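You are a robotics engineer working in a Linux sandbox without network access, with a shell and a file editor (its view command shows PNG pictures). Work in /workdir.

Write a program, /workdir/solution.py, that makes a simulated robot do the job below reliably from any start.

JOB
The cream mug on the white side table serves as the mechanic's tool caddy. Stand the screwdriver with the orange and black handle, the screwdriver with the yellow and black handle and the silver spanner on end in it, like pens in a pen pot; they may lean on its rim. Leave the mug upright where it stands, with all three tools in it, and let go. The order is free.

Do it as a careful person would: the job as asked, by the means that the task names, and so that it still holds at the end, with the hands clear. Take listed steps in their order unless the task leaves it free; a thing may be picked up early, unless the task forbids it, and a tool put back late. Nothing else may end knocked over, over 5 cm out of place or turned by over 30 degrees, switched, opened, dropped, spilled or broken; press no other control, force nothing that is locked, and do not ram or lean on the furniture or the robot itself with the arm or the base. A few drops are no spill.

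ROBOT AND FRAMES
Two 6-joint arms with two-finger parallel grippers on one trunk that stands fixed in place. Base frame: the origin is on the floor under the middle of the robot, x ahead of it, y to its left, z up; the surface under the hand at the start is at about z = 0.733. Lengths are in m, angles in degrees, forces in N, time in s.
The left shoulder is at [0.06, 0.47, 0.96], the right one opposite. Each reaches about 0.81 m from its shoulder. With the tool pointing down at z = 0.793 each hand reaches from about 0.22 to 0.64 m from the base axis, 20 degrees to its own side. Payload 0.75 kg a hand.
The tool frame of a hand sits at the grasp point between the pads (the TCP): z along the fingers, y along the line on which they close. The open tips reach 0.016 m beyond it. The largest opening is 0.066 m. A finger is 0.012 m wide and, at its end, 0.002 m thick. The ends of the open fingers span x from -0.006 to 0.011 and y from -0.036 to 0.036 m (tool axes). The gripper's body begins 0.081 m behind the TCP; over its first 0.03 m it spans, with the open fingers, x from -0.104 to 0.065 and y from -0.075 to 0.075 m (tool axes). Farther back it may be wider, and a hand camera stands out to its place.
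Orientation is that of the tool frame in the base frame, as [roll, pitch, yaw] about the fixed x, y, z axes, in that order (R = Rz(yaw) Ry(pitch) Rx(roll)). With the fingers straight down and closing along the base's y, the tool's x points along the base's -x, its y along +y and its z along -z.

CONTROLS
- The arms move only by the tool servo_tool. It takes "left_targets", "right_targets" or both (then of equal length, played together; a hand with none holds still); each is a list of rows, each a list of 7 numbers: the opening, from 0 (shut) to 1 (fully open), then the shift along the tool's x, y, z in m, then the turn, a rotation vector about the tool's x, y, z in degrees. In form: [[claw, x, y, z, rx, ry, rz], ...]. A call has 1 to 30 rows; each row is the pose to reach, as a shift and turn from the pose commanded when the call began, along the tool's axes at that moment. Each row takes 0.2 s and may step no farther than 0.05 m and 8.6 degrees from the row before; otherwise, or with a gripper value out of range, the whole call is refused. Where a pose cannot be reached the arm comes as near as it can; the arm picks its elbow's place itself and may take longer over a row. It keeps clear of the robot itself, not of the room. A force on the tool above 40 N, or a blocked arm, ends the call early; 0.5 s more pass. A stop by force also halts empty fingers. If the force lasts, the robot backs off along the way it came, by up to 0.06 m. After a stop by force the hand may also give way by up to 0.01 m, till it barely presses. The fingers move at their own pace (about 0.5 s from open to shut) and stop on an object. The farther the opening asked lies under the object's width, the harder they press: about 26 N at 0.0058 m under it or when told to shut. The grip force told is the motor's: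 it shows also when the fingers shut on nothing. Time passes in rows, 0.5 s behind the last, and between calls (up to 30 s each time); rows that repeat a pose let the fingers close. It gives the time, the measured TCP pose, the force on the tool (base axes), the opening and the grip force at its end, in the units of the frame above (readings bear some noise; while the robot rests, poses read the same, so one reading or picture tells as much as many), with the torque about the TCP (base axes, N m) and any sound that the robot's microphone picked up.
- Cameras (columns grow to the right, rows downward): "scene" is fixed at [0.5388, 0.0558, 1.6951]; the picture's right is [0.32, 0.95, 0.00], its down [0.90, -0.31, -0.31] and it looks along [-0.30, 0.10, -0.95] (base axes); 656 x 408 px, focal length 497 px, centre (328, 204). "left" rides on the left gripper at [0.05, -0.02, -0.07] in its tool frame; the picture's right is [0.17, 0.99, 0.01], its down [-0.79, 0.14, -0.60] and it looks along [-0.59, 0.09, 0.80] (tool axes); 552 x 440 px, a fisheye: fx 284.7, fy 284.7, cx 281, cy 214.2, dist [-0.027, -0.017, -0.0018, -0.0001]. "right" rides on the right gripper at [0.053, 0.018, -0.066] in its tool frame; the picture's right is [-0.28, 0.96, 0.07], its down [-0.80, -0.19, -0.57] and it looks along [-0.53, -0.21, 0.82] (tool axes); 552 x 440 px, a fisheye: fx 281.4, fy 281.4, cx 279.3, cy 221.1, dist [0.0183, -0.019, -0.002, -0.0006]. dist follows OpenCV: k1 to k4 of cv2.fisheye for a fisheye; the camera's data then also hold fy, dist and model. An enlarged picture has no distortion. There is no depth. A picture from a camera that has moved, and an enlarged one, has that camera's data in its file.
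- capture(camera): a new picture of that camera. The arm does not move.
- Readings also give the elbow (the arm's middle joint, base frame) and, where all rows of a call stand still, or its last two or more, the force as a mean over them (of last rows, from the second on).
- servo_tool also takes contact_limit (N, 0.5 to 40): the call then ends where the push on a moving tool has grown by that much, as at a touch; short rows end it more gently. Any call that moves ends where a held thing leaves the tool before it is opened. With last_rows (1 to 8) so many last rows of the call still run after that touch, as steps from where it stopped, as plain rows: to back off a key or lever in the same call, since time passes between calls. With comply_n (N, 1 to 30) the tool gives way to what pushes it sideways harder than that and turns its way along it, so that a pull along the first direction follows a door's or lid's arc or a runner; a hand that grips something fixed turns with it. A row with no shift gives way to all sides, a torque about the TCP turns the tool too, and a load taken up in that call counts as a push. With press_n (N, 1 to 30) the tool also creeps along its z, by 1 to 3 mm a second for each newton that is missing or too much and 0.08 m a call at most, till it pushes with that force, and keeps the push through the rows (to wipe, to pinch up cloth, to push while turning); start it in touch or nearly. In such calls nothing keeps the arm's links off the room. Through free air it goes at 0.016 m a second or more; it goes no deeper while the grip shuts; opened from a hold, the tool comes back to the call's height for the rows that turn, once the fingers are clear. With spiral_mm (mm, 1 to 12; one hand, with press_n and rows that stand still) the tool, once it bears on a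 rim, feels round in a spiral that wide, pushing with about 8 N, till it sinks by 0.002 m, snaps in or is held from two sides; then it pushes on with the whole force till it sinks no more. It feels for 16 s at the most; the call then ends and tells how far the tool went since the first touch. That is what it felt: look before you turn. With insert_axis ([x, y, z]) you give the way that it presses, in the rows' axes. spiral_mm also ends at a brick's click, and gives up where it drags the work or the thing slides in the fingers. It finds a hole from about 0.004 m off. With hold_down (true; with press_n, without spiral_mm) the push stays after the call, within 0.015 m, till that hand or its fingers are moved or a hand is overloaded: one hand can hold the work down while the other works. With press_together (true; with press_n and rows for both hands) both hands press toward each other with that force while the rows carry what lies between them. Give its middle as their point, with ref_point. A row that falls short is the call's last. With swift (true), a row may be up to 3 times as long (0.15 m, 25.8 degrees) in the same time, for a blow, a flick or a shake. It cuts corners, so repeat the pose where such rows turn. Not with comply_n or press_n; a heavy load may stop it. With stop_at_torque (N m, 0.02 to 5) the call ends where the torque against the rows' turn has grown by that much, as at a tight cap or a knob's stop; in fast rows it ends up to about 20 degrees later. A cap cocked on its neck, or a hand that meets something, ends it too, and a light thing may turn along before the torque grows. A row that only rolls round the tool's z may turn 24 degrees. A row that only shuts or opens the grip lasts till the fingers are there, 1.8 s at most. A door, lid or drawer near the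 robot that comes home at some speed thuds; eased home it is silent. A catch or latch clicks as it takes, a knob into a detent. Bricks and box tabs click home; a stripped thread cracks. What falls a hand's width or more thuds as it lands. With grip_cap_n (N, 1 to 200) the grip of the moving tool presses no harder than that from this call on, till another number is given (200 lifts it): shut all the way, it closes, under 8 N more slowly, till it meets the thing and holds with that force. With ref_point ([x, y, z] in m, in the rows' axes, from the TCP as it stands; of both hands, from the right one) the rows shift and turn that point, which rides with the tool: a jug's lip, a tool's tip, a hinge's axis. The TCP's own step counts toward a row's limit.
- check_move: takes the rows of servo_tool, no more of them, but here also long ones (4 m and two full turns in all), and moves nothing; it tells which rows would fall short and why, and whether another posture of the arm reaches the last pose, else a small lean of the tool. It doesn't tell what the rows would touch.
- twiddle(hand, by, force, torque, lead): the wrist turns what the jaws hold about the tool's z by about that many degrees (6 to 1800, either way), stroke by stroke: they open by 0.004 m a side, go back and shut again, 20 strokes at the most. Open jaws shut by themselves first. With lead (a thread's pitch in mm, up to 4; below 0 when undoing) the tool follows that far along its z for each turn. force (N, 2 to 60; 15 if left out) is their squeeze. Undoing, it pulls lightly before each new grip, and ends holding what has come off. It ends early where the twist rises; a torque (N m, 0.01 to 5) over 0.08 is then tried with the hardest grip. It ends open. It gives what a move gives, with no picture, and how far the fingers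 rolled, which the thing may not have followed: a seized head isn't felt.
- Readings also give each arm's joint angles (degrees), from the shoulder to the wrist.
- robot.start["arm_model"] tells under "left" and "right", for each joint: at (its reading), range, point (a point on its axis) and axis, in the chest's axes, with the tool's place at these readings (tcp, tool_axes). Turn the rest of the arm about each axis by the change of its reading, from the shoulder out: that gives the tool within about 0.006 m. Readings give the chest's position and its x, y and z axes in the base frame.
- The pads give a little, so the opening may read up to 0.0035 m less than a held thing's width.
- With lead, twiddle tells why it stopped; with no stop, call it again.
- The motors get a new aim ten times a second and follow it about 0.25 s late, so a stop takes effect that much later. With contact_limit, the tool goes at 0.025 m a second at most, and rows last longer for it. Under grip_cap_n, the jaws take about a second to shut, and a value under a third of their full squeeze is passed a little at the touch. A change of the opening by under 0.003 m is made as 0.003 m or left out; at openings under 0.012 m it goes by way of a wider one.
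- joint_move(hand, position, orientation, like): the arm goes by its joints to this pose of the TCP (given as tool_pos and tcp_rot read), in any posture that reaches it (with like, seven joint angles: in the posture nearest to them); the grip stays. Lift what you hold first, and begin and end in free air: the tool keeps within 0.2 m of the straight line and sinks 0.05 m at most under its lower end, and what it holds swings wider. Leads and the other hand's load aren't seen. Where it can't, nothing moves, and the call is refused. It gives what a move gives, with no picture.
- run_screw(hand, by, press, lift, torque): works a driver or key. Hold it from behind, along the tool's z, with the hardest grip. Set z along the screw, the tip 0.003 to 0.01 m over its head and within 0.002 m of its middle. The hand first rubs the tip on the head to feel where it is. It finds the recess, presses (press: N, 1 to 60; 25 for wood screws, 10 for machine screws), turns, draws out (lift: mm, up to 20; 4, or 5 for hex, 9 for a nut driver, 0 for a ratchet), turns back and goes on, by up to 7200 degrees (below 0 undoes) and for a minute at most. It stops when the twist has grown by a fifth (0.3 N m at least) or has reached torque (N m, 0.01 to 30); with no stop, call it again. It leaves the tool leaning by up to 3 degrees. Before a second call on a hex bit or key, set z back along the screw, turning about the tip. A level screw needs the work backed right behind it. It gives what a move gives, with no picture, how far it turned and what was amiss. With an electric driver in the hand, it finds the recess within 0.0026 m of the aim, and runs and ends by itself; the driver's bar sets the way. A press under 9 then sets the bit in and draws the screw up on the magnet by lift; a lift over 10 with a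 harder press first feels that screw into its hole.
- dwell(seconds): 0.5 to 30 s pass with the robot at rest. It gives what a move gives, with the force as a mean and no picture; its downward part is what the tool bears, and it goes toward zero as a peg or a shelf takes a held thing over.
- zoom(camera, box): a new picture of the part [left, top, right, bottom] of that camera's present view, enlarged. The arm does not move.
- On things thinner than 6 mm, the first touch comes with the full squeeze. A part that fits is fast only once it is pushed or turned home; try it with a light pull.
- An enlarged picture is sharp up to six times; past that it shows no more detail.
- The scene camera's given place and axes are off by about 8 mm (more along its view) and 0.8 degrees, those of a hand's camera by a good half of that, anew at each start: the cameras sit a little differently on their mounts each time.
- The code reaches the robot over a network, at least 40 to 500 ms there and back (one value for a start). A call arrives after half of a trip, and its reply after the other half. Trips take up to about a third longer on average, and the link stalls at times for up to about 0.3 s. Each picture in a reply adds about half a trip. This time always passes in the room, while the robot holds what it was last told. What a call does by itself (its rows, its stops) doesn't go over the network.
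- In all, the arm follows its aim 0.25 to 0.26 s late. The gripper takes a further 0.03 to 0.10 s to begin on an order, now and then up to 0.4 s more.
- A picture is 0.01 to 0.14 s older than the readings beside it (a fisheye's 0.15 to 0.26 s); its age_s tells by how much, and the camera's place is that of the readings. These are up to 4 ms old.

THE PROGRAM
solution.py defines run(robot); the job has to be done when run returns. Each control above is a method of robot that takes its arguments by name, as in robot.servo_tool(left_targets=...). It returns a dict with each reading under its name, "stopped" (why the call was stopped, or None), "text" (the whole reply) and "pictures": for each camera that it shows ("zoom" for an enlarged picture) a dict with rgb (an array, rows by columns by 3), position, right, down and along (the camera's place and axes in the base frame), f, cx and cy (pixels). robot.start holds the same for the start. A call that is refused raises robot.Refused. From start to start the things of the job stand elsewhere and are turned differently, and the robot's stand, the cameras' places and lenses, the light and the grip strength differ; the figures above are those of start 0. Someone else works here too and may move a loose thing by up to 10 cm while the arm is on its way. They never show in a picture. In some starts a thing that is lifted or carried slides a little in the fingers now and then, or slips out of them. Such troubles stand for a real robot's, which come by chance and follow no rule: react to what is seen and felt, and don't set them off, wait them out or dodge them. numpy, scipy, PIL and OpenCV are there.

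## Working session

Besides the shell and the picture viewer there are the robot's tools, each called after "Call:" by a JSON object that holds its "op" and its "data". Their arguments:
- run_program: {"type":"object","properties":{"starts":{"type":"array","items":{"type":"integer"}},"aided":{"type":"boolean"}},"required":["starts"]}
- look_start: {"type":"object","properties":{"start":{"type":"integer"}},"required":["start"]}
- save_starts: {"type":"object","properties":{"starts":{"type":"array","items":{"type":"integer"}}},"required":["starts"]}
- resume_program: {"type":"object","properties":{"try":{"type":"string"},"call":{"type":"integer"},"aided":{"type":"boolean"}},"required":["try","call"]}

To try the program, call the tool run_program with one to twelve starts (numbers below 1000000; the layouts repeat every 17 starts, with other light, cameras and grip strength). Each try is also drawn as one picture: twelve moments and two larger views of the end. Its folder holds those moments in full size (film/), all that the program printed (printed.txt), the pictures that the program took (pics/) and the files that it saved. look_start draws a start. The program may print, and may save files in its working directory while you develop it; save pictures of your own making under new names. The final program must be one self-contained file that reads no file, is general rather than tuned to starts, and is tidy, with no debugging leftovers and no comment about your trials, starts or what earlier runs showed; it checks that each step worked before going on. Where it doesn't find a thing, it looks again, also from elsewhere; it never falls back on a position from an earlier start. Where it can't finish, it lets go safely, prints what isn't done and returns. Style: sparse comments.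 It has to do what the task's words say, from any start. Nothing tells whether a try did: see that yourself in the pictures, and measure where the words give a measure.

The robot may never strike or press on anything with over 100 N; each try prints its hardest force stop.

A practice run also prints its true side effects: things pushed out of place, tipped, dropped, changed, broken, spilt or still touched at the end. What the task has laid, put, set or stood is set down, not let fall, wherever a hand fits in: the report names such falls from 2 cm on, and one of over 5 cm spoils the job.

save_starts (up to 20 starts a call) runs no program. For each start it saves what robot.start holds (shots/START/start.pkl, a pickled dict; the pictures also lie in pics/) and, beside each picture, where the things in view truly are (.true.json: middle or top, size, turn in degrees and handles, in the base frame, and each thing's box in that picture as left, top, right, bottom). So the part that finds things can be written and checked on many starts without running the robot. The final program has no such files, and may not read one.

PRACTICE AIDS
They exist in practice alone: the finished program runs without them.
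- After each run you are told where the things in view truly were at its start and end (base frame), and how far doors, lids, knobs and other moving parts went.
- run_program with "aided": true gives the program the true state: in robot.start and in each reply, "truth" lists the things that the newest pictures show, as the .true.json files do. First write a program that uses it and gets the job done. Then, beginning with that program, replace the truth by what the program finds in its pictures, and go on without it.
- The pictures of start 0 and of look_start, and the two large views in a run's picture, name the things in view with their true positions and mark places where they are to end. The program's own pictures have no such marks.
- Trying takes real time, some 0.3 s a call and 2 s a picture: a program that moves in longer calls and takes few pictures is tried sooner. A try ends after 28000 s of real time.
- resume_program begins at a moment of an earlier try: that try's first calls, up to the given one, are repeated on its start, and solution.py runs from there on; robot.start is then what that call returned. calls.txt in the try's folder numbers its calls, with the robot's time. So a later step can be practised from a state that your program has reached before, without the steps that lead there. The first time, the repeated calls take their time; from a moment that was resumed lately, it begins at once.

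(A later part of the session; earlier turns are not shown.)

```bash
cd /workdir && cat src/c_arm.py src/d_view.py
```

```text
# ---------------------------------------------------------------- the arms

class Setback(Exception):
    """A step did not work out; the job is looked at afresh."""


class Arm:
    def __init__(self, robot, hand):
        self.robot, self.hand = robot, hand
        self.signs = np.array([-SIDE[hand], 1, 1, -SIDE[hand], 1, -SIDE[hand]])
        self.parking = np.radians([40 * SIDE[hand], -30, 100, 0, 100, 0])
        self.opening, self.held = FULL_OPENING, None
        self.read(robot.start)
        self.command = self.q
        self.camera = (robot.start["pictures"][hand]["position"] - self.p) @ self.R

    def read(self, reply):
        self.p = np.array(reply[self.hand + "_tool_pos"])
        self.R = Rotation.from_euler("xyz", reply[self.hand + "_tcp_rot"], degrees=True).as_matrix()
        self.q = np.radians(np.delete(reply[self.hand + "_joint angles"], 2)) * self.signs
        self.width = reply[self.hand + "_width"]
        if reply["stopped"]:
            self.guess_command()
        return reply["stopped"]

    def guess_command(self):
        self.command = self.q - (joint_lag(self.q, 1) + joint_lag(self.q, -1)) / 2

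    def send(self, commands, openings, **options):
        """Play joint commands as rows of servo_tool; returns why it stopped, or None."""
        for i in range(0, len(commands), 30):
            p0, R0, _ = forward(self.hand, self.command)
            p, R, _ = forward(self.hand, np.array(commands[i:i + 30]))
            rows = np.c_[np.clip(np.divide(openings[i:i + 30], FULL_OPENING), 0, 1), (p - p0) @ R0,
                         Rotation.from_matrix(R0.T @ R).as_rotvec(degrees=True)]
            self.command = commands[i:i + 30][-1]
            stopped = self.read(self.robot.servo_tool(**{self.hand + "_targets": rows.tolist()}, **options))
            if stopped:
                return stopped
        return None

    def follow(self, path, speed=0.2, **options):
        """Move through the joint angles of path, leading each joint by its lag."""
        commands, previous, lag = [self.command], self.q, self.q - self.command
        for q in path:
            moving = np.abs(q - previous) > np.radians(0.12)
            lag = np.where(moving, joint_lag(q, q - previous), lag)
            previous = np.where(moving, q, previous)
            commands.append(q - lag)
        commands = np.array(commands)
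        p, R, _ = forward(self.hand, commands)
        shifts = norm(np.diff(p, axis=0))
        turns = np.degrees(Rotation.from_matrix(np.swapaxes(R[:-1], 1, 2) @ R[1:]).magnitude())
        swings = np.degrees(np.abs(np.diff(commands, axis=0)).max(1))
        rows = np.r_[0, np.cumsum(np.max([shifts / (0.2 * speed), turns / 7, swings / 10], 0) + 1e-6)]
        at = np.linspace(0, rows[-1], int(np.ceil(rows[-1])) + 1)[1:]
        commands = np.transpose([np.interp(at, rows, c) for c in commands.T])
        stopped = self.send(commands, [self.opening] * len(commands), **options)
        if not stopped:
            self.command = self.command + 0.7 * (self.q - path[-1])
        return stopped

    def line(self, p, R=None, speed=0.08, **options):
        path = straight(self.hand, self.p, self.R, p, self.R if R is None else R)
        if joint_margin(path[-1]) < -12 or np.abs(np.diff(np.vstack([self.q, path]), axis=0)).max() > 0.6:
            raise Setback("the arm cannot go there")
        return self.follow(path, speed, **options)

    def press(self, direction, force, rows):
        """Creep along direction till the hand bears on something with that force."""
        self.send([self.command] * rows, [self.opening] * rows, press_n=force, insert_axis=(direction @ self.R).tolist())
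        self.guess_command()

    def grip(self, opening, rows=3):
        steps = np.r_[np.linspace(min(self.width, FULL_OPENING), opening, rows + 1)[1:], [opening] * 2]
        self.opening = opening
        return self.send([self.command] * len(steps), steps)

    def joint_move(self, q):
        p, R, _ = forward(self.hand, q)
        reply = self.robot.joint_move(hand=self.hand, position=p.tolist(),
                                      orientation=Rotation.from_matrix(R).as_euler("xyz", degrees=True).tolist(),
                                      like=np.insert(np.degrees(q) * self.signs, 2, 0).tolist())
        self.command = q
        return self.read(reply)


def joint_lag(q, direction):
    """How far friction and weight leave each joint from its command after a move that way."""
    reach = norm(UPPER_ARM) * np.sin(q[1] + 0.2) + FOREARM * np.sin(q[1] + q[2])
    rising = [-0.2, 0.2, -0.3, -0.4, -0.5, -0.3]
    falling = [0.2, 5.2 * reach, 1.0, 0.4, 0.5, 0.3]
    return np.radians(np.where(direction > 0, rising, falling))


def straight(hand, p0, R0, p1, R1):
    """Joint angles along a straight move, without its first pose."""
    twist = Rotation.from_matrix(R0.T @ R1).as_rotvec()
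    t = np.linspace(0, 1, int(max(norm(p1 - p0) / 0.008, norm(twist) / 0.04)) + 3)[1:, None]
    return inverse(hand, p0 + t * (p1 - p0), R0 @ Rotation.from_rotvec(t * twist).as_matrix())


def route(world, arm, goal, skip=()):
    """The lowest clear way to the joint angles goal: up, across by the joints, and down."""
    def climb(q, shift):
        p, R, _ = forward(arm.hand, q)
        path = np.vstack([q, straight(arm.hand, p, R, p + shift, R)])
        smooth = np.abs(np.diff(path, axis=0)).max() < 0.3
        return path if smooth and joint_margin(path).min() > min(joint_margin(q), 0) - 4 else None

    def swing(q, degrees):
        return np.linspace(q, q - np.radians([0, degrees, 0, 0, 0, 0]), degrees // 2 + 1)

    def exits(q):
        ways = [q[None]] + [climb(q, h * UP) for h in (0.05, 0.1, 0.16, 0.24)] + [swing(q, d) for d in (14, 28, 44)]
        return [w for w in ways if w is not None and w[-1, 1] > Q_MIN[1] - 0.3]

    options = []
    for out, back in itertools.product(exits(arm.q), exits(goal)):
        steps = int(np.degrees(np.abs(back[-1] - out[-1]).max()) / 3) + 2
        path = np.vstack([out, np.linspace(out[-1], back[-1], steps), back[::-1]])
        gaps = world.clearance(arm.hand, path, arm.width, arm.held, skip)
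        gone = np.r_[0, np.cumsum(norm(np.diff(forward(arm.hand, path)[0], axis=0)))]
        wanted = np.minimum(0.04, np.minimum(gaps[0] + 0.15 * gone, gaps[-1] + 0.15 * (gone[-1] - gone)) - 0.004)
        lack = max((wanted - gaps).max(), 0)
        options.append((gone[-1] + 40 * lack, lack, path))
        if lack == 0 and len(options) == 1:
            break
    _, lack, path = min(options, key=lambda o: o[0])
    if lack > 0.025:
        raise Setback("there is no clear way")
    return path[1:]


# ---------------------------------------------------------------- pictures

def ramp(x, zero, one):
    return np.clip((x - zero) / (one - zero), 0, 1)


def blur(image, sigma):
    return cv2.GaussianBlur(image, (0, 0), sigma)


def lookup(image, pixels):
    grid = pixels.reshape(-1, pixels.shape[-2], 2).astype(np.float32)
    return cv2.remap(image, grid, None, cv2.INTER_LINEAR).reshape(pixels.shape[:-1] + image.shape[2:])


class View:
    """One picture with its camera, its edges, and its colours relative to the white table."""

    def __init__(self, picture, white=None):
        self.eye = np.array(picture["position"], float)
        self.axes = Rotation.from_matrix(np.column_stack([picture[k] for k in ("right", "down", "along")])).as_matrix()
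        self.focal = np.array([picture["f"], picture.get("fy", picture["f"])])
        self.centre = np.array([picture["cx"], picture["cy"]]) - 0.5
        self.fisheye = picture["dist"] if picture.get("model") == "fisheye" else None
        rgb = blur(picture["rgb"].astype(np.float32), 0.7)
        self.size = np.array(rgb.shape[1::-1])
        self.white = self.table_colour(rgb) if white is None else white
        self.layers, self.blurred = {}, {}
        self.find_colours(rgb / self.white)
        self.find_edges(rgb / self.white)

    def bend(self, angle):
        return angle * np.polyval([*self.fisheye[::-1], 1], np.minimum(angle, 1.3) ** 2)

    def project(self, points):
        d = (points - self.eye) @ self.axes
        if self.fisheye is None:
            scale = 1 / np.maximum(d[..., 2], 1e-4)
        else:
            off = np.hypot(d[..., 0], d[..., 1]) + 1e-9
            scale = self.bend(np.arctan2(off, d[..., 2])) / off
        return d[..., :2] * scale[..., None] * self.focal + self.centre

    def rays(self, pixels):
        xy = (pixels - self.centre) / self.focal
        angles = np.linspace(0, 1.3, 200)
        angle = np.arctan(norm(xy)) if self.fisheye is None else np.interp(norm(xy), self.bend(angles), angles)
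        return np.concatenate([unit(xy) * np.sin(angle)[..., None], np.cos(angle)[..., None]], -1) @ self.axes.T

    def on_plane(self, pixels, z):
        rays = self.rays(pixels)
        return self.eye + rays * (z - self.eye[2]) / np.minimum(rays[..., 2:], -1e-3)

    def shows(self, points, border=2):
        pixels = self.project(points)
        return np.all((pixels > border) & (pixels < self.size - border), -1)

    def table_colour(self, rgb):
        pixels = np.mgrid[2:self.size[0]:4, 2:self.size[1]:4].reshape(2, -1).T
        x, y, _ = self.on_plane(pixels, TABLE_GUESS).T
        inside = (x > 0.25) & (x < 0.62) & (np.abs(y) < 0.5)
        colours = rgb[pixels[:, 1], pixels[:, 0]][inside if inside.sum() > 200 else slice(None)]
        low, high = np.percentile(colours.sum(1), [65, 92])
        return np.maximum(np.median(colours[(colours.sum(1) >= low) & (colours.sum(1) <= high)], 0), 1)

    def find_colours(self, rgb):
        red, green, blue = np.moveaxis(rgb, -1, 0)
        light = rgb.max(-1)
        warmth = (red - blue) / (red + 0.08)
        hue = (green - blue) / np.maximum(red - blue, 0.02)
        vivid = ramp(warmth, 0.33, 0.45)
        self.layers.update({
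            "yellow screwdriver": vivid * ramp(hue, 0.5, 0.62) * ramp(hue, 1.25, 1.1),
            "orange screwdriver": vivid * ramp(hue, 0.58, 0.46) * ramp(hue, 0.03, 0.12),
            "cream": ramp(warmth, 0.05, 0.11) * ramp(warmth, 0.45, 0.35) * ramp(light, 0.2, 0.3),
            "dark": ramp(light, 0.55, 0.42) * (1 - vivid),
            "table": ramp(light, 0.55, 0.75) * ramp(np.abs(warmth), 0.13, 0.07),
            "light": light})

    def find_edges(self, rgb):
        red, green, blue = np.moveaxis(np.log(rgb + 0.15), -1, 0)
        planes = np.dstack([(red + green + blue) / 3, 2 * blur(red - green, 1), 2 * blur(blue - (red + green) / 2, 1)])
        gx, gy = cv2.Scharr(planes, -1, 1, 0) / 32, cv2.Scharr(planes, -1, 0, 1) / 32
        a, b = (gx * gx - gy * gy).sum(-1), 2 * (gx * gy).sum(-1)
        strength, angle = np.hypot(a, b) ** 0.5, np.arctan2(b, a) / 2
        self.normals = np.dstack([np.cos(angle), np.sin(angle)])
        dx, dy = np.moveaxis(self.normals * strength[..., None] * 10000, -1, 0).astype(np.int16)
        self.edges = (cv2.Canny(dx, dy, 100, 180, L2gradient=True) > 0) * ramp(strength, 0.004, 0.035)
        brighter = np.sign(gx[..., 0] * self.normals[..., 0] + gy[..., 0] * self.normals[..., 1])
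        self.layers["edge"] = np.dstack([np.cos(2 * angle), np.sin(2 * angle)]) * self.edges[..., None]
        self.layers["step"] = self.normals * (self.edges * brighter)[..., None]

    def sample(self, layer, pixels, sigma):
        if (layer, sigma) not in self.blurred:
            gain = 2.5 * sigma if layer in ("edge", "step") else 1
            self.blurred[layer, sigma] = gain * blur(self.layers[layer].astype(np.float32), sigma)
        return lookup(self.blurred[layer, sigma], pixels)

    def sigma(self, points, slack):
        """The blur in pixels that forgives slack metres at these points."""
        pixels = slack * self.focal[0] / norm(points.reshape(-1, 3).mean(0) - self.eye)
        return float(1.5 ** np.clip(np.round(np.log(pixels) / np.log(1.5)), 0, 6))

    def colour_at(self, layer, points, slack):
        return self.sample(layer, self.project(points), self.sigma(points, slack))

    def edge_at(self, points, tangents, slack, signed=False):
        """How well an edge runs along each tangent; if signed, it must be darker to its left."""
        pixels = self.project(points)
        tx, ty = np.moveaxis(unit(self.project(points + 2e-4 * tangents) - pixels), -1, 0)
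        a, b = np.moveaxis(self.sample("step" if signed else "edge", pixels, self.sigma(points, slack)), -1, 0)
        match = b * tx - a * ty if signed else a * (ty * ty - tx * tx) - 2 * b * tx * ty
        return np.tanh(1.3 * np.maximum(match, 0))

    def edge_seeds(self, z):
        """Places and bearings, on the plane at z, of the edges near the table top."""
        near_table = blur(self.layers["table"].astype(np.float32), 12) > 0.3
        rows, columns = np.nonzero((self.edges > 0.5) & near_table)
        pixels = np.c_[columns, rows].astype(float)
        points = self.on_plane(pixels, z)
        bearings = bearing(self.on_plane(pixels + self.normals[rows, columns][:, ::-1] * [1, -1], z) - points)
        keep = np.flatnonzero((points[:, 0] > 0.1) & (points[:, 0] < 0.8) & (np.abs(points[:, 1]) < 0.8))
        keep = keep[::len(keep) // 3000 + 1]
        return points[keep], bearings[keep]


def driver_match(view, tool, slack, upto=1.0):
    """How well a screwdriver's outline and colours fit the picture, from 0 to 1."""
    s = np.r_[0.0004, 0.001, 0.002, 0.004, 0.007, np.linspace(0.012, 0.08, 9), 0.087, 0.092, 0.097, 0.1, 0.1025,
              np.linspace(0.135, 0.198, 7)]
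    s = s[s < upto]
    radius = DRIVER.radius(s)
    slope = (DRIVER.radius(s + 4e-4) - DRIVER.radius(s - 4e-4)) / 8e-4
    axis, sight = tool.axis[..., None, :], (view.eye - tool.end)[..., None, :]
    ahead = (sight * axis).sum(-1)
    facing = sight - ahead[..., None] * axis
    away, facing = norm(facing), unit(facing)
    across = np.cross(axis, facing)
    cos = (radius + slope * (ahead - s)) / away
    on_outline = np.abs(cos) < 1
    cos = np.clip(cos, -1, 1)[..., None]
    outline = 0
    for side in (1, -1):
        radial = cos * facing + side * np.sqrt(1 - cos ** 2) * across
        points = tool.along(s) + radius[:, None] * radial
        tangents = unit(np.cross(radial - slope[:, None] * axis, view.eye - points))
        outline = outline + (view.edge_at(points, tangents, slack) * on_outline).sum(-1)
    outline = outline / (2 * np.maximum(on_outline.sum(-1), 10))

    def skin(layer, stations):
        middle, r = tool.along(stations), DRIVER.radius(stations)[:, None]
        points = np.concatenate([middle + r * (0.8 * facing + side * across) for side in (0.55, -0.55)], -2)
        return view.colour_at(layer, points, slack).mean(-1)

    colours = (skin(tool.name, [0.004, 0.009, 0.015]) + skin("dark", [0.027, 0.04, 0.06, 0.076])
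               + skin(tool.name, [0.089, 0.094, 0.099])) / 3
    if upto < DRIVER.length:
        return (outline + colours) / 2
    point = view.edge_at(tool.along([0.204]), across, slack) + view.colour_at("dark", tool.along([0.197]), slack)
    return 0.5 * outline + 0.42 * colours + 0.04 * point[..., 0]


def spanner_outline():
    """Points and tangents of the spanner's upper face in its own axes."""
    def arc(x, radius, z, degrees):
        return [x, 0, z] + radius * heading(np.array(degrees)), heading(np.array(degrees) + 90)

    def line(a, b, count):
        return np.linspace(a, b, count), np.tile(unit(np.subtract(b, a)), (count, 1))

    parts = [arc(0.1635, 0.0073, 0.004, range(0, 360, 45)), arc(0.1635, 0.0105, 0.003, range(-100, 101, 40)),
             arc(0.015, 0.015, 0.001, [50, 70, 90, 110, -50, -70, -90, -110])]
    for side in (1, -1):
        parts += [line([0.05, side * 0.007, 0], [0.145, side * 0.006, 0], 10),
                  line([0.031, side * 0.009, 0], [0.042, side * 0.0073, 0], 2),
                  line([0.008, side * 0.0068, 0.001], [0.013, side * 0.0068, 0.001], 2)]
    parts.append(line([0.0192, -0.002, 0.001], [0.0192, 0.002, 0.001], 2))
    return [np.vstack(column) for column in zip(*parts)]


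SPANNER_POINTS, SPANNER_TANGENTS = spanner_outline()


def spanner_match(view, tool, slack, upto=1.0):
    part = SPANNER_POINTS[:, 0] < upto
    axes = np.swapaxes(tool.axes, -1, -2)
    outline = view.edge_at(tool.end[..., None, :] + SPANNER_POINTS[part] @ axes, SPANNER_TANGENTS[part] @ axes, slack)
    shank = tool.along(np.linspace(0.025, min(upto, 0.15), 8))
    painted = sum(view.colour_at(name, shank, slack) for name in KINDS if KINDS[name] is DRIVER)
    return outline.mean(-1) - 0.5 * painted.mean(-1)


def tool_match(view, tool, slack, upto=1.0):
    return (driver_match if tool.kind is DRIVER else spanner_match)(view, tool, slack, upto)


RIM = heading(np.arange(0, 360, 10))


def rim_marks(view, mug, slack):
    """For each place round the rim: does the picture show a cream rim with the shaded inside next to it?"""
    top = mug[..., None, :] + (MUG_HEIGHT - 0.001) * UP
    step = view.edge_at(top + MUG_INNER * RIM, np.cross(UP, RIM), slack, signed=True)
    cream = np.minimum(view.colour_at("cream", top + (MUG_INNER - 0.003) * RIM, slack),
                       view.colour_at("cream", top + (MUG_INNER + 0.0015) * RIM, slack) + 0.4)
    return step * cream


def search(match, guesses, steps, slacks, rivals=3):
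    """Climb match(x, slack) from the best distinct guesses; returns the best x and its match."""
    rng = np.random.default_rng(0)
    steps = np.array(steps, float)
    if not len(guesses):
        return np.zeros(len(steps)), 0.0
    values = np.concatenate([match(part, slacks[0]) for part in np.array_split(guesses, len(guesses) // 1500 + 1)])
    means = []
    for _ in range(rivals):
        means.append(guesses[values.argmax()])
        values[norm((guesses - means[-1]) / steps) < 4] = -1
    means = np.array(means)
    spread = np.tile(np.diag(steps), (rivals, 1, 1))
    for slack in np.repeat(slacks, 4):
        x = means[:, None] + rng.standard_normal((rivals, 100, spread.shape[1])) @ spread
        x += 0.04 * steps * rng.standard_normal(x.shape)
        best = np.take_along_axis(x, np.argsort(-match(x, slack))[:, :15, None], 1)
        spread = 1.2 * (best - means[:, None]) / np.sqrt(15)
        means = best.mean(1)
    values = match(means, slacks[-1])
    return means[values.argmax()], float(values.max())


def scatter(reach, count):
    return np.random.default_rng(0).uniform(-1, 1, (count, len(reach))) * reach


def find_mug(view, table):
    def match(x, slack):
        return rim_marks(view, x, slack).mean(-1) - (20 * (x[..., 2] - table)) ** 2

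    points, bearings = view.edge_seeds(table + MUG_HEIGHT)
    guesses = np.vstack([points + MUG_INNER * heading(bearings + side) - MUG_HEIGHT * UP for side in (90, -90)])
    return search(match, guesses, [0.003, 0.003, 0.003], [0.003, 0.001])


def find_lying(view, name, table):
    def tool(x):
        return flat_tool(name, x[..., :2], x[..., 2], x[..., 3:])

    def match(x, slack):
        t = tool(x)
        beside = np.concatenate([t.along([0.02, 0.06, 0.1, 0.14]) + side * t.axes[..., None, :, 1]
                                 for side in (0.03, -0.03)], -2)
        on_table = view.colour_at("table", beside, slack).mean(-1)
        return tool_match(view, t, slack) * ramp(on_table, -0.3, 0.7) - (5 * (x[..., 3] - table)) ** 2

    kind = KINDS[name]
    station = 0.045 if kind is DRIVER else 0.09
    points, bearings = view.edge_seeds(table + kind.axis_height)
    guesses = []
    for flip, side in itertools.product((0, 180), (90, -90)):
        middle = points + kind.radius(station) * heading(bearings + side) + (kind.length / 2 - station) * heading(bearings + flip)
        guesses.append(np.c_[middle[:, :2], bearings + flip, np.full(len(points), table)])
    x, value = search(match, np.vstack(guesses), [0.004, 0.004, 4, 0.004], [0.003, 0.0015, 0.001], 5)
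    return tool(x), value


def refit_tool(view, guess, about, reach, stiffness):
    """Fit a tool within reach (as in Tool.varied) of a guess; stiffness is what each full departure costs."""
    def match(x, slack):
        return tool_match(view, guess.varied(x, about), slack) - (x / reach) ** 2 @ stiffness

    steps = np.minimum(reach, [0.005, 0.003, 0.005, 2.5, 3])
    x, value = search(match, scatter(reach, 4500), steps, [0.003, 0.0015, 0.0007, 0.0007])
    return guess.varied(x, about), value


def find_handle(view, mug):
    """The way the mug's handle points, or None."""
    out = heading(np.arange(0, 360, 4))[:, None]
    across = np.cross(UP, out)
    crest = mug + np.array([0.046, 0.053, 0.06, 0.067])[:, None] * out + 0.076 * UP
    sides = sum(view.edge_at(crest + side * across, out, 0.0015) for side in (0.006, -0.006)) / 2
    beside = sum(view.colour_at("cream", crest + side * across, 0.0015) for side in (0.014, -0.014)) / 2
    match = (view.colour_at("cream", crest, 0.0015) * (sides + 1 - beside) / 2).mean(1)
    return out[match.argmax(), 0] if match.max() > 0.25 else None


def mug_match(view, rim, up, slack):
    """How well a mug seen from close above fits, by its rim and its floor; rim is the rim's middle."""
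    rim, up = rim[..., None, :], up[..., None, :]
    around = unit(np.cross(up, RIM))
    out = np.cross(around, up)

    def off_axis(points, depth):
        rays, centre = points - view.eye, rim - depth * up - view.eye
        return norm(rays * ((centre * up).sum(-1) / (rays * up).sum(-1))[..., None] - centre)

    lip = view.colour_at("cream", rim + (MUG_INNER + 0.001) * out, slack)
    inner = view.edge_at(rim + MUG_INNER * out - 0.001 * up, around, slack, signed=True)
    outer = view.edge_at(rim + MUG_RADIUS * out - 0.002 * up, around, slack)
    beyond, floor = rim + (MUG_RADIUS + 0.004) * out, rim - MUG_DEPTH * up + (MUG_INNER - 0.0015) * out
    past_wall = np.minimum(off_axis(beyond, MUG_HEIGHT), off_axis(beyond, MUG_HEIGHT / 3)) > MUG_RADIUS
    wrong = (view.colour_at("cream", beyond, slack) * past_wall
             + view.colour_at("table", rim + (MUG_INNER - 0.002) * out, slack))
    bottom = (view.edge_at(floor, around, slack, signed=True) * view.colour_at("cream", floor + 0.004 * out, slack)
              * (off_axis(floor, 0) < MUG_INNER - 0.002))
    return (lip * (0.4 * inner + 0.3 * outer) + 0.4 * bottom - 0.3 * wrong).mean(-1)


class MugFix:
    """The rim's middle, and the tilt that the hand's camera sees in the mug, which is the hand's own error."""

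    def __init__(self, mug):
        self.state = np.r_[mug + MUG_HEIGHT * UP, 0, 0]
        self.doubt = np.array([0.018, 0.018, 0.01, 4, 4])

    @staticmethod
    def tilt(state):
        return turn(X, state[..., 3]) @ turn(Y, state[..., 4])

    def look(self, view, tcp):
        def match(x, slack):
            tilt = self.tilt(x)
            state = np.concatenate([tcp + apply(np.swapaxes(tilt, -1, -2), x[..., :3] - tcp), x[..., 3:]], -1)
            return mug_match(view, x[..., :3], tilt[..., 2], slack) - 0.005 * norm((state - self.state) / self.doubt) ** 2

        x = expected = np.r_[tcp + self.tilt(self.state) @ (self.state[:3] - tcp), self.state[3:]]
        for reach in (self.doubt * [3.5, 3.5, 2, 0.5, 0.5], [0, 0, 0, 10, 10]):
            x, value = search(match, x + scatter(np.array(reach), 2500), [0.003, 0.003, 0.005, 2, 2], [0.002, 0.001, 0.0007])
        self.last = x, value, self.state
        if value > 0.15:
            self.state = np.r_[tcp + self.tilt(x).T @ (x[:3] - tcp), x[3:]]
            self.doubt = np.array([0.007, 0.007, 0.006, 1.5, 1.5])
        return value > 0.15

    def pose(self, way, held, above_rim):
        return self.state[:3] - MUG_HEIGHT * UP + way.tcp(held, above_rim), self.tilt(self.state) @ way.R
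```

```bash
cd /workdir && cat src/e_plan.py
```

```text
# ---------------------------------------------------------------- plans

LOOKS = (0.11, 0.02, -0.04)


@dataclass
class Grasp:
    """A pose of the hand in a lying tool's axes, with the fingertips on the table. May be a batch."""
    station: np.ndarray
    p: np.ndarray
    R: np.ndarray
    back: np.ndarray
    cost: np.ndarray
    direct: np.ndarray

    def __getitem__(self, i):
        return Grasp(*(part[i] for part in vars(self).values()))

    def pose(self, tool, above=0.0):
        return tool.end + apply(tool.axes, self.p + above * self.back), tool.axes @ self.R


def list_grasps(kind, stations, rolls):
    """The direct ones suit the mug: the tip will hang down, in sight of the hand's camera."""
    pitches, swings = (11, 4, 17, 23, 32, 42, -3, -13, -24, -35), (0, 180, 20, -20, 160, 200)
    station, pitch, roll, swing = np.transpose(list(itertools.product(stations, pitches, rolls, swings)))
    R = turn(X, roll) @ turn(Y, -pitch) @ turn(UP, swing) @ np.diag([-1.0, 1, -1])
    corners = np.array([(x, y * kind.opening / 2, FINGER_REACH) for x in (-0.005, 0.008) for y in (1, -1)])
    depth = ((R @ corners.T)[:, 2].min(1) + kind.axis_height) / -R[:, 2, 2]
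    cost = ((pitch - 11) / 30) ** 2 + (roll / max(rolls) * 2) ** 2 + 0.5 * (swing > 90) + 2 * (swing % 180 != 0)
    direct = (swing == 0) & (station == stations[0]) & (pitch > 0) & (pitch < 25) & (np.abs(roll) < 0.7 * max(rolls))
    return Grasp(station, station[:, None] * X + depth[:, None] * R[..., 2], R, turn(X, roll)[..., 2],
                 cost + 25 * np.abs(station - stations[0]), direct)


GRASPS = {DRIVER: list_grasps(DRIVER, (0.047, 0.063, 0.03, 0.087), (0, 8, -8, 16, -16, 23, -23, 30, -30)),
          SPANNER: list_grasps(SPANNER, (0.055, 0.08, 0.105, 0.13), (0, 4, -4, 8, -8))}
DIRECT = {kind: grasps[grasps.direct] for kind, grasps in GRASPS.items()}


def shortfall(value, enough, least):
    """0 from enough upward, rising to 1 at least, and infinite below that."""
    return np.where(value < least, np.inf, np.maximum((enough - value) / (enough - least), 0) ** 2)


def grasp_cost(world, hand, tool, grasp):
    """What each grasp of a lying tool costs; infinite where the hand cannot get there."""
    q = np.stack([inverse(hand, *grasp.pose(tool, above)) for above in (0, 0.04, 0.08)], -2)
    cost = grasp.cost + 2 * shortfall(joint_margin(q).min(-1), 14, 0)
    cost = np.where(np.ptp(q, axis=-2).max(-1) < 1, cost, np.inf)
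    able = np.isfinite(cost)
    gap = world.clearance(hand, q[able], tool.kind.opening, skip=[tool.name], on_table=True).min(-1)
    cost[able] += 3 * shortfall(gap, 0.03, 0.007)
    return cost


def best_grasp(world, hand, tool, grasps):
    cost = grasp_cost(world, hand, tool, grasps)
    return grasps[cost.argmin()], cost.min()


def plan_place(world, hand, tool, grasp, taker):
    """A free place on the table where hand can lay the tool and taker can best pick it up, and its cost."""
    x, y, yaw = np.mgrid[0.23:0.58:0.03, -0.3:0.56:0.035, -180:180:15].reshape(3, -1)
    places = flat_tool(tool.name, np.c_[x, y, 0 * x] + (tool.kind.length / 2 - 0.05) * heading(yaw), yaw, world.height)
    cost = 3 * shortfall(world.room_for(places), 0.065, 0.03) + grasp_cost(world, hand, places, grasp)
    places, cost = places[np.isfinite(cost)], cost[np.isfinite(cost)]
    if not len(cost):
        return None, np.inf
    swing = inverse(hand, *grasp.pose(places)) - inverse(hand, *grasp.pose(tool))
    later = grasp_cost(world, taker, places[:, None], DIRECT[tool.kind]).min(1)
    nearer = 6 + 10 * norm(places.at(0.05)[:, :2] - [0.34, 0.2 * SIDE[taker]])
    cost += np.minimum(later, nearer) + 0.1 * np.abs(swing).max(1) + norm(places.at(0.1) - tool.at(0.1))
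    return places[cost.argmin()], cost.min()


def plan_relay(world, tool, taker):
    """The hand and grasp with which to move a tool to a better place, or None."""
    options = []
    for hand in HANDS:
        grasps = GRASPS[tool.kind]
        cost = grasp_cost(world, hand, tool, grasps)
        for camera_side in (grasps.R[:, 0, 0] < 0, grasps.R[:, 0, 0] > 0):
            i = np.where(camera_side, cost, np.inf).argmin()
            if camera_side[i] and np.isfinite(cost[i]):
                options.append((cost[i] + plan_place(world, hand, tool, grasps[i], taker)[1], hand, grasps[i]))
    return min(options, key=lambda o: o[0], default=(np.inf, None, None))


@dataclass
class Insertion:
    """A way into the mug: the hand's axes, the way the tool leans, and how far it passes the middle."""
    R: np.ndarray
    lean: np.ndarray
    aside: np.ndarray

    def tip(self, above_rim):
        """The tip's place, from the mug's base."""
        sunk = np.clip((LOOKS[1] - above_rim) / (LOOKS[1] + MUG_DEPTH), 0, 1)
        return self.aside - (0.002 + 0.019 * sunk) * self.lean + (MUG_HEIGHT + above_rim) * UP

    def tcp(self, held, above_rim):
        return self.tip(above_rim) - apply(self.R, held.tip)

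    def outcome(self, name, mug):
        rest = (MUG_INNER - KINDS[name].radius(0.095)) * self.lean + MUG_HEIGHT * UP
        return leaning_tool(name, mug + self.aside - 0.03 * self.lean + MUG_FLOOR * UP, mug + self.aside + rest)


def frame(first, second):
    second = unit(second - (second * first).sum(-1, keepdims=True) * first)
    return np.stack([first, second, np.cross(first, second)], -1)


def plan_insertion(world, hand, held):
    """The best way into the mug for a tool held like this, and its cost."""
    sways = range(-90, 91, 15) if held.kind is DRIVER else range(-45, 46, 15)
    azimuth, sway, aside = np.transpose(list(itertools.product(range(-180, 180, 10), sways, (0, 0.009, -0.009))))
    lean, tilt = heading(azimuth + sway), np.radians(held.kind.lean)
    R = frame(-np.cos(tilt) * UP - np.sin(tilt) * lean, heading(azimuth)) @ frame(held.axis, UP).T
    ways = Insertion(R, lean, aside[:, None] * np.cross(UP, lean))

    p = np.stack([world.mug + ways.tcp(held, above) for above in (*LOOKS, -0.065, -MUG_DEPTH)], 1)
    p = np.concatenate([p, p[:, -1:] - 0.06 * R[:, None, :, 2]], 1)
    q = inverse(hand, p, R[:, None])
    cost = 3 * shortfall(joint_margin(q).min(1), 22, 3) + np.where(np.ptp(q, axis=1).max(1) < 1.2, 0, np.inf)
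    cost += 3 * shortfall(world.clearance(hand, q, 0.05, skip=["mug", *world.standing]).min(1), 0.06, 0.02)
    cost += 12 * shortfall(world.clearance(hand, q, 0.05, skip=["mug"]).min(1), 0.03, -0.01)
    centres, radii = held.carried_to(p[:, :-1], R[:, None]).balls(40)
    for other in world.standing.values():
        cost += 4 * shortfall((other.distance(centres) - radii).min((1, 2)), 0.008, -0.04)
    cost += 0.6 * (sway / max(sways)) ** 2 + 20 * np.abs(aside)
    for other in world.lying.values():
        if other.name != held.name:
            cost += 3 * shortfall(norm((world.mug + 0.075 * lean - other.at(0.05))[:, :2]), 0.16, 0)
    i = cost.argmin()
    return Insertion(R[i], lean[i], ways.aside[i]), cost[i]
```

```bash
cd /workdir && cat src/f_job.py dev/wrap.py dev/build.sh
```

```text
# ---------------------------------------------------------------- the job

class Job:
    def __init__(self, robot):
        self.robot, self.world = robot, World()
        self.arms = {hand: Arm(robot, hand) for hand in HANDS}
        self.whites = {}

    def view(self, camera, over_table=False):
        view = View(self.robot.capture(camera=camera)["pictures"][camera], None if over_table else self.whites[camera])
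        self.whites[camera] = view.white
        return view

    def close_up(self, camera, view, middle, radius):
        half = radius * view.focal[0] / norm(middle - view.eye)
        centre = np.clip(view.project(middle), half, view.size - half)
        box = [int(v) for v in (*(centre - half), *(centre + half))]
        return View(self.robot.zoom(camera=camera, box=box)["pictures"]["zoom"], view.white)

    def check(self, stopped):
        if stopped:
            raise Setback(stopped)

    def travel(self, arm, q):
        self.check(arm.follow(route(self.world, arm, q)))

    def park(self):
        for arm in self.arms.values():
            if np.abs(arm.q - arm.parking).max() > 0.15:
                self.travel(arm, arm.parking)

    def survey(self):
        world = self.world
        self.park()
        world.overview = view = self.view("scene", over_table=True)
        mug, value = find_mug(view, world.height)
        if value < 0.3:
            raise Setback("the mug is not in sight")
        world.mug = view.on_plane(view.project(mug + MUG_HEIGHT * UP), world.height + MUG_HEIGHT) - MUG_HEIGHT * UP
        near = self.close_up("scene", view, mug + 0.11 * UP, 0.12)
        world.mug_handle = find_handle(near, mug)
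        world.lying = {}
        for name in KINDS:
            tool, value = find_lying(view, name, world.height)
            if value > 0.6 and name not in world.standing:
                world.lying[name] = flat_tool(name, tool.at(tool.kind.length / 2), bearing(tool.axis), world.height)

    def pick(self, arm, tool, grasp):
        world, name = self.world, tool.name
        p, R = grasp.pose(tool, 0.07)
        hovers = inverse(arm.hand, p + np.arange(0, 0.13, 0.02)[:, None] * UP, R)
        room = world.clearance(arm.hand, hovers, FULL_OPENING, skip=[name])
        arm.opening = FULL_OPENING
        self.travel(arm, hovers[np.where(joint_margin(hovers) > -3, np.minimum(room, 0.04), -1).argmax()])

        reach = np.array([0.045, 0.045, 0.025, 10, 7])
        for above in (0.02 + 1.4 * tool.kind.axis_height, 0.012 + 1.2 * tool.kind.axis_height):
            view = self.view(arm.hand, over_table=reach[0] > 0.02)
            seen, value = refit_tool(view, tool, grasp.station, reach, np.array([0.02, 0.02, 0.03, 0.02, 0.05]))
            if value < 0.42:
                raise Setback(f"the {name} is not where it was")
            axes = turn(UP, bearing(seen.axis)) @ turn(Y, tool.kind.droop)
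            tool = Tool(name, seen.at(grasp.station) - grasp.station * axes[:, 0], axes)
            arm.opening = tool.kind.opening if reach[0] < 0.02 else FULL_OPENING
            level = max((arm.p - grasp.pose(tool)[0])[2] - 0.015, above)
            if level > 0.06:
                self.check(arm.line(*grasp.pose(tool, level)))
            self.check(arm.line(*grasp.pose(tool, above)))
            reach = np.array([0.014, 0.014, 0.01, 5, 7])

        up = tool.axes @ grasp.back
        arm.line(*grasp.pose(tool, 0.007), speed=0.04)
        arm.press(-up, 3, 7)
        if (arm.p - grasp.pose(tool)[0]) @ up > 0.012:
            raise Setback(f"the fingers did not get round the {name}")
        arm.grip(0.0, rows=5)
        if abs(arm.width - 2 * tool.kind.radius(grasp.station)) > 0.007:
            raise Setback(f"the fingers missed the {name}")
        held = seen.seen_from(arm.p, arm.R)
        axes = frame(unit(held.axis * [1, 0, 1]), np.sign(held.axes[1, 1]) * Y)
        arm.held = Tool(name, held.at(grasp.station) * [1, 0, 1] - grasp.station * axes[:, 0], axes)
        arm.grasp, arm.table = grasp, world.height + arm.p[2] - grasp.pose(world.lying[name])[0][2]
        del world.lying[name]

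        overhang = PLATE_FRONT + 0.025 - min(tool.end[0], tool.tip[0])
        if overhang > 0:
            self.check(arm.line(arm.p + 0.012 * UP))
            self.check(arm.line(arm.p + overhang * X))
        self.check(arm.line(arm.p + 0.05 * UP))
        self.look_at_held(arm, self.view(arm.hand))

    def look_at_held(self, arm, view, stiffness=0.03):
        reach = np.array([0.015, 0.005, 0.008, 4, 12])
        seen, value = refit_tool(view, arm.held.carried_to(arm.p, arm.R), arm.grasp.station, reach, np.full(5, stiffness))
        if value > 0.4:
            arm.held = seen.seen_from(arm.p, arm.R)
        return value > 0.4

    def lay_down(self, arm, taker):
        world, grasp = self.world, arm.grasp
        place, _ = plan_place(world, arm.hand, arm.held.carried_to(arm.p, arm.R), grasp, taker)
        if place is None:
            raise Setback("there is no room on the table")
        self.travel(arm, inverse(arm.hand, *grasp.pose(place, 0.06)))
        p, R = grasp.pose(place)
        self.check(arm.line(p + (0.014 + arm.table - world.height) * UP, R))
        arm.press(-UP, 3, 11)
        arm.grip(place.kind.opening)
        arm.held, world.lying[place.name] = None, place
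        self.check(arm.line(arm.p + 0.06 * place.axes @ grasp.back))

    def insert(self, arm):
        world, name = self.world, arm.held.name
        way, cost = plan_insertion(world, arm.hand, arm.held)
        if not np.isfinite(cost):
            raise Setback("the mug is out of reach")
        fix = MugFix(world.mug)
        p, R = fix.pose(way, arm.held, LOOKS[0])
        slit = R @ np.cross(UP, arm.camera + 0.01 * X)
        sideways = unit(R[:, 1] * [1, 1, 0])
        shift = slit @ (world.mug + MUG_HEIGHT * UP - p - R @ arm.camera) / (slit @ sideways)
        lookouts = inverse(arm.hand, p + np.linspace(shift, 0, 8)[:, None] * sideways, R)
        self.travel(arm, lookouts[np.minimum(joint_margin(lookouts), 3).argmax()])

        view = self.view(arm.hand)
        self.close_up(arm.hand, view, world.mug + MUG_HEIGHT * UP, 0.1)
        self.look_at_held(arm, view, 0.1)
        if not fix.look(view, arm.p):
            raise Setback("the mug is not where it was")
        self.check(arm.line(*fix.pose(way, arm.held, LOOKS[0] - 0.01)))
        for above in LOOKS[1:]:
            self.check(arm.line(*fix.pose(way, arm.held, above), speed=0.05))
            view = self.view(arm.hand)
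            self.close_up(arm.hand, view, fix.state[:3] + MUG_HEIGHT * UP, 0.06)
            self.look_at_held(arm, view, 0.1)
            fix.look(view, arm.p)
            self.check(arm.line(*fix.pose(way, arm.held, above - 0.006), speed=0.04))
        arm.line(*fix.pose(way, arm.held, 0.01 - MUG_DEPTH), speed=0.03)
        arm.press(-UP, 2, 6)
        self.view(arm.hand)
        arm.grip(min(arm.width + 0.03, FULL_OPENING), rows=8)
        arm.held, world.standing[name] = None, way.outcome(name, world.mug)
        self.view(arm.hand)
        self.check(arm.line(arm.p - 0.06 * arm.R[:, 2], speed=0.05))
        self.view(arm.hand)

    def advance(self):
        """Put the next tool into the mug, or move it to where it can be picked up for that."""
        world = self.world
        if not world.lying:
            raise Setback("a tool is not in sight")
        tool = next(iter(world.lying.values()))
        usual = tool.seen_from(*DIRECT[tool.kind][0].pose(tool))
        into_mug = {hand: plan_insertion(world, hand, usual)[1] for hand in HANDS}
        grasps = {hand: best_grasp(world, hand, tool, DIRECT[tool.kind]) for hand in HANDS}
        taker = min(HANDS, key=lambda hand: into_mug[hand] + min(grasps[hand][1], 1.5))
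        grasp, cost = grasps[taker]
        if cost > 2:
            relay_cost, hand, relay_grasp = plan_relay(world, tool, taker)
            if relay_cost < cost:
                self.pick(self.arms[hand], tool, relay_grasp)
                return self.lay_down(self.arms[hand], taker)
        if not np.isfinite(cost):
            raise Setback(f"the {tool.name} is out of reach")
        self.pick(self.arms[taker], tool, grasp)
        self.insert(self.arms[taker])

    def recover(self):
        for arm in self.arms.values():
            if arm.held is not None and arm.width < 0.005:
                arm.held = None
            if arm.held is not None:
                arm.line(arm.p + 0.1 * UP)
                self.lay_down(arm, arm.hand)
            elif arm.p[2] < self.world.height + 0.06:
                arm.grip(0.055)
                arm.line(arm.p + 0.06 * UP)

    def work(self):
        for arm in self.arms.values():
            arm.joint_move(arm.parking)
        for _ in range(9):
            try:
                self.recover()
                self.survey()
                if len(self.world.standing) == len(KINDS):
                    break
                self.advance()
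            except (Setback, self.robot.Refused) as trouble:
                print("Setback:", trouble)


def run(robot):
    Job(robot).work()


# ======== development instrumentation
import pickle,time,inspect,traceback,functools
np.set_printoptions(precision=4,suppress=True,linewidth=200)
LOG=open('log.txt','w');REC=[];ST={'clock':0,'truth':None,'job':None,'F':None}
def log(*a): print('%6.1f'%ST['clock'],*a,file=LOG,flush=True)
def mm(v): return np.round(np.asarray(v)*1000,1)
def where():
    return '/'.join(f.function for f in inspect.stack(0)[::-1] if f.function in vars(Job) and f.function not in('work','advance','view','check'))
def show_truth(T):
    mug=[t for t in T if t['name']=='rod pot']
    if not mug: return
    m=np.array(mug[0]['top']);o='      TRUE mug %s'%mm(m)
    for t in T:
        if t['name'] in('rod pot','mug'): continue
        c=np.array(t['centre'])
        if norm(c[:2]-m[:2])<0.16 and c[2]>m[2]+0.025:
            if 'screw' in t['name']: d=unit(c-np.array(t['handles'][0]));L=0.102
            else: d=-(heading(t['yaw'])*np.cos(np.radians(t['tilt']))+UP*np.sin(np.radians(t['tilt'])));L=0.087
            o+=' | %s tip %s lean %.0f to %.0f'%(t['name'][:3],mm(c+L*d-m-(L>0.1)*0.01*np.cos(np.radians(t['tilt']))*UP).round().astype(int),np.degrees(np.arccos(-d[2])),bearing(-d))
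    log(o)
class Proxy:
    def __init__(s,r): s._r=r;s.start=r.start;s.Refused=r.Refused
    def __getattr__(s,k):
        f=getattr(s._r,k)
        def g(**kw):
            r=f(**kw)
            if r.get('clock') is not None: ST['clock']=r['clock']
            T=r.pop('truth',None)
            if k in('capture','zoom'):
                job=ST['job'];arm=job.arms.get(kw['camera']);pic=dict(next(iter(r['pictures'].values())))
                pic['rgb']=cv2.imencode('.png',pic['rgb'])[1]
                REC.append(dict(i=len(REC),tag=where(),kind=k,cam=kw['camera'],pic=pic,truth=T,clock=ST['clock'],white=job.whites.get(kw['camera']),
                    arm=arm and dict(p=arm.p,R=arm.R,q=arm.q,width=arm.width,held=arm.held and (arm.held.name,arm.held.end,arm.held.axes)),
                    mug=job.world.mug,standing={n:(t.end,t.axes) for n,t in job.world.standing.items()},fits=[]))
                log('  pic',len(REC)-1,REC[-1]['tag'],k,kw['camera'])
                if T and k=='capture' and 'pick' not in REC[-1]['tag']: show_truth(T)
            else:
                ST['F']=r
                if r.get('stopped'): log('  STOP',k,r['stopped'][:150])
            return r
        return g
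def patch(owner,name,after=None,before=None):
    f=owner[name] if isinstance(owner,dict) else getattr(owner,name)
    def g(*a,**k):
        if before: before(*a,**k)
        r=f(*a,**k)
        if after: after(r,*a,**k)
        return r
    if isinstance(owner,dict): owner[name]=g
    else: setattr(owner,name,g)
def desc(g):
    z=g.R[:,2];return 's%.3f %s pitch %.0f roll %.0f sw %.0f'%(g.station,'A' if g.R[0,0]<0 else 'B',np.degrees(np.arcsin(z[0])),np.degrees(np.arctan2(z[1],-z[2])),np.degrees(np.arcsin(g.R[0,1])))
def a_line(r,arm,p,R=None,**k): log('  line',arm.hand,mm(p),'err',mm(arm.p-p),'q',np.degrees(arm.q).round().astype(int),'F',ST['F'][arm.hand+'_wrist_force'],'w',arm.width)
patch(Arm,'line',a_line)
patch(Arm,'grip',lambda r,arm,*a,**k:log('  grip',a,arm.width,'z',mm(arm.p[2])))
patch(Job,'travel',lambda r,job,arm,q,*a,**k:log('  travel',arm.hand,np.degrees(q).round().astype(int),'err',mm(arm.p-forward(arm.hand,q)[0]),'w',arm.width))
def a_refit(r,view,guess,about,*a,**k):
    t,v=r[:2];REC[-1]['fits'].append(('tool',t.name,t.end,t.axes,v,guess.end,guess.axes));A=REC[-1]['arm']
    h=t.seen_from(A['p'],A['R']) if A else t
    log('    fit %s %.2f'%(t.name[:6],v),'moved',mm((t.at(about)-guess.at(about))@guess.axes),'hand',mm(h.at(about)),'tip',mm(h.tip))
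patch(globals(),'refit_tool',a_refit)
def a_lying(r,view,name,*a): t,v=r;REC[-1]['fits'].append(('tool',t.name,t.end,t.axes,v,None,None));log('    lying %s %.2f'%(name[:6],v),mm(t.at(t.kind.length/2)),'%.0f'%bearing(t.axis))
patch(globals(),'find_lying',a_lying)
patch(globals(),'find_mug',lambda r,*a,**k:(REC[-1]['fits'].append(('mug',r[0],r[1],None)),log('    mug %.2f'%r[1],mm(r[0]))))
patch(globals(),'find_handle',lambda r,*a:log('    handle',r is not None and round(bearing(r))))
def a_look(r,fix,*a):
    x,v,old=fix.last;REC[-1]['fits'].append(('mug2',x,v));log('    rim %.2f'%v,'change',mm(fix.state[:3]-old[:3]),'rim',mm(fix.state[:3]),'tilt',fix.state[3:].round(1))
patch(Arm,'press',lambda r,arm,*a:log('  press moved',mm(arm.p-ST['p0']),'F',ST['F'][arm.hand+'_wrist_force'],'z',mm(arm.p[2])),lambda arm,*a:ST.update(p0=arm.p))
patch(MugFix,'look',a_look)
patch(Job,'pick',before=lambda job,arm,t,g:log('PICK',arm.hand,t.name,desc(g)))
patch(Job,'lay_down',before=lambda job,arm,*a:log('LAY',arm.hand))
patch(Job,'insert',before=lambda job,arm,*a:log('INSERT',arm.hand))
patch(Job,'survey',before=lambda job,*a:log('SURVEY'))
patch(globals(),'plan_insertion',lambda r,w,h,*a:'insert' in where() and log('  way cost %.1f az %.0f lean %.0f'%(r[1],bearing(r[0].R[:,2]),bearing(r[0].lean)),'entry tip',mm(r[0].tip(0.02)-0.007*UP),'seated tip',mm(r[0].tip(-MUG_DEPTH)-0.007*UP)))
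patch(Setback,'__init__',before=lambda s,*a:log('SETBACK',*a,where()))
patch(Job,'__init__',lambda r,job,*a:ST.update(job=job))
run0=run
def run(robot):
    t0=time.time()
    try: run0(Proxy(robot))
    except BaseException: log(traceback.format_exc());raise
    finally: pickle.dump(REC,open('log.pkl','wb'));log('real',round(time.time()-t0))
#!/bin/bash
cd /workdir
python - "$1" <<'P'
import glob,sys
s='\n\n\n'.join(open(f).read().strip() for f in sorted(glob.glob('src/*.py')))+'\n'
if sys.argv[1]!='final': s+=open('dev/wrap.py').read()
open('solution.py','w').write(s);compile(s,'solution.py','exec');print(len(s.splitlines()),'lines')
P
```

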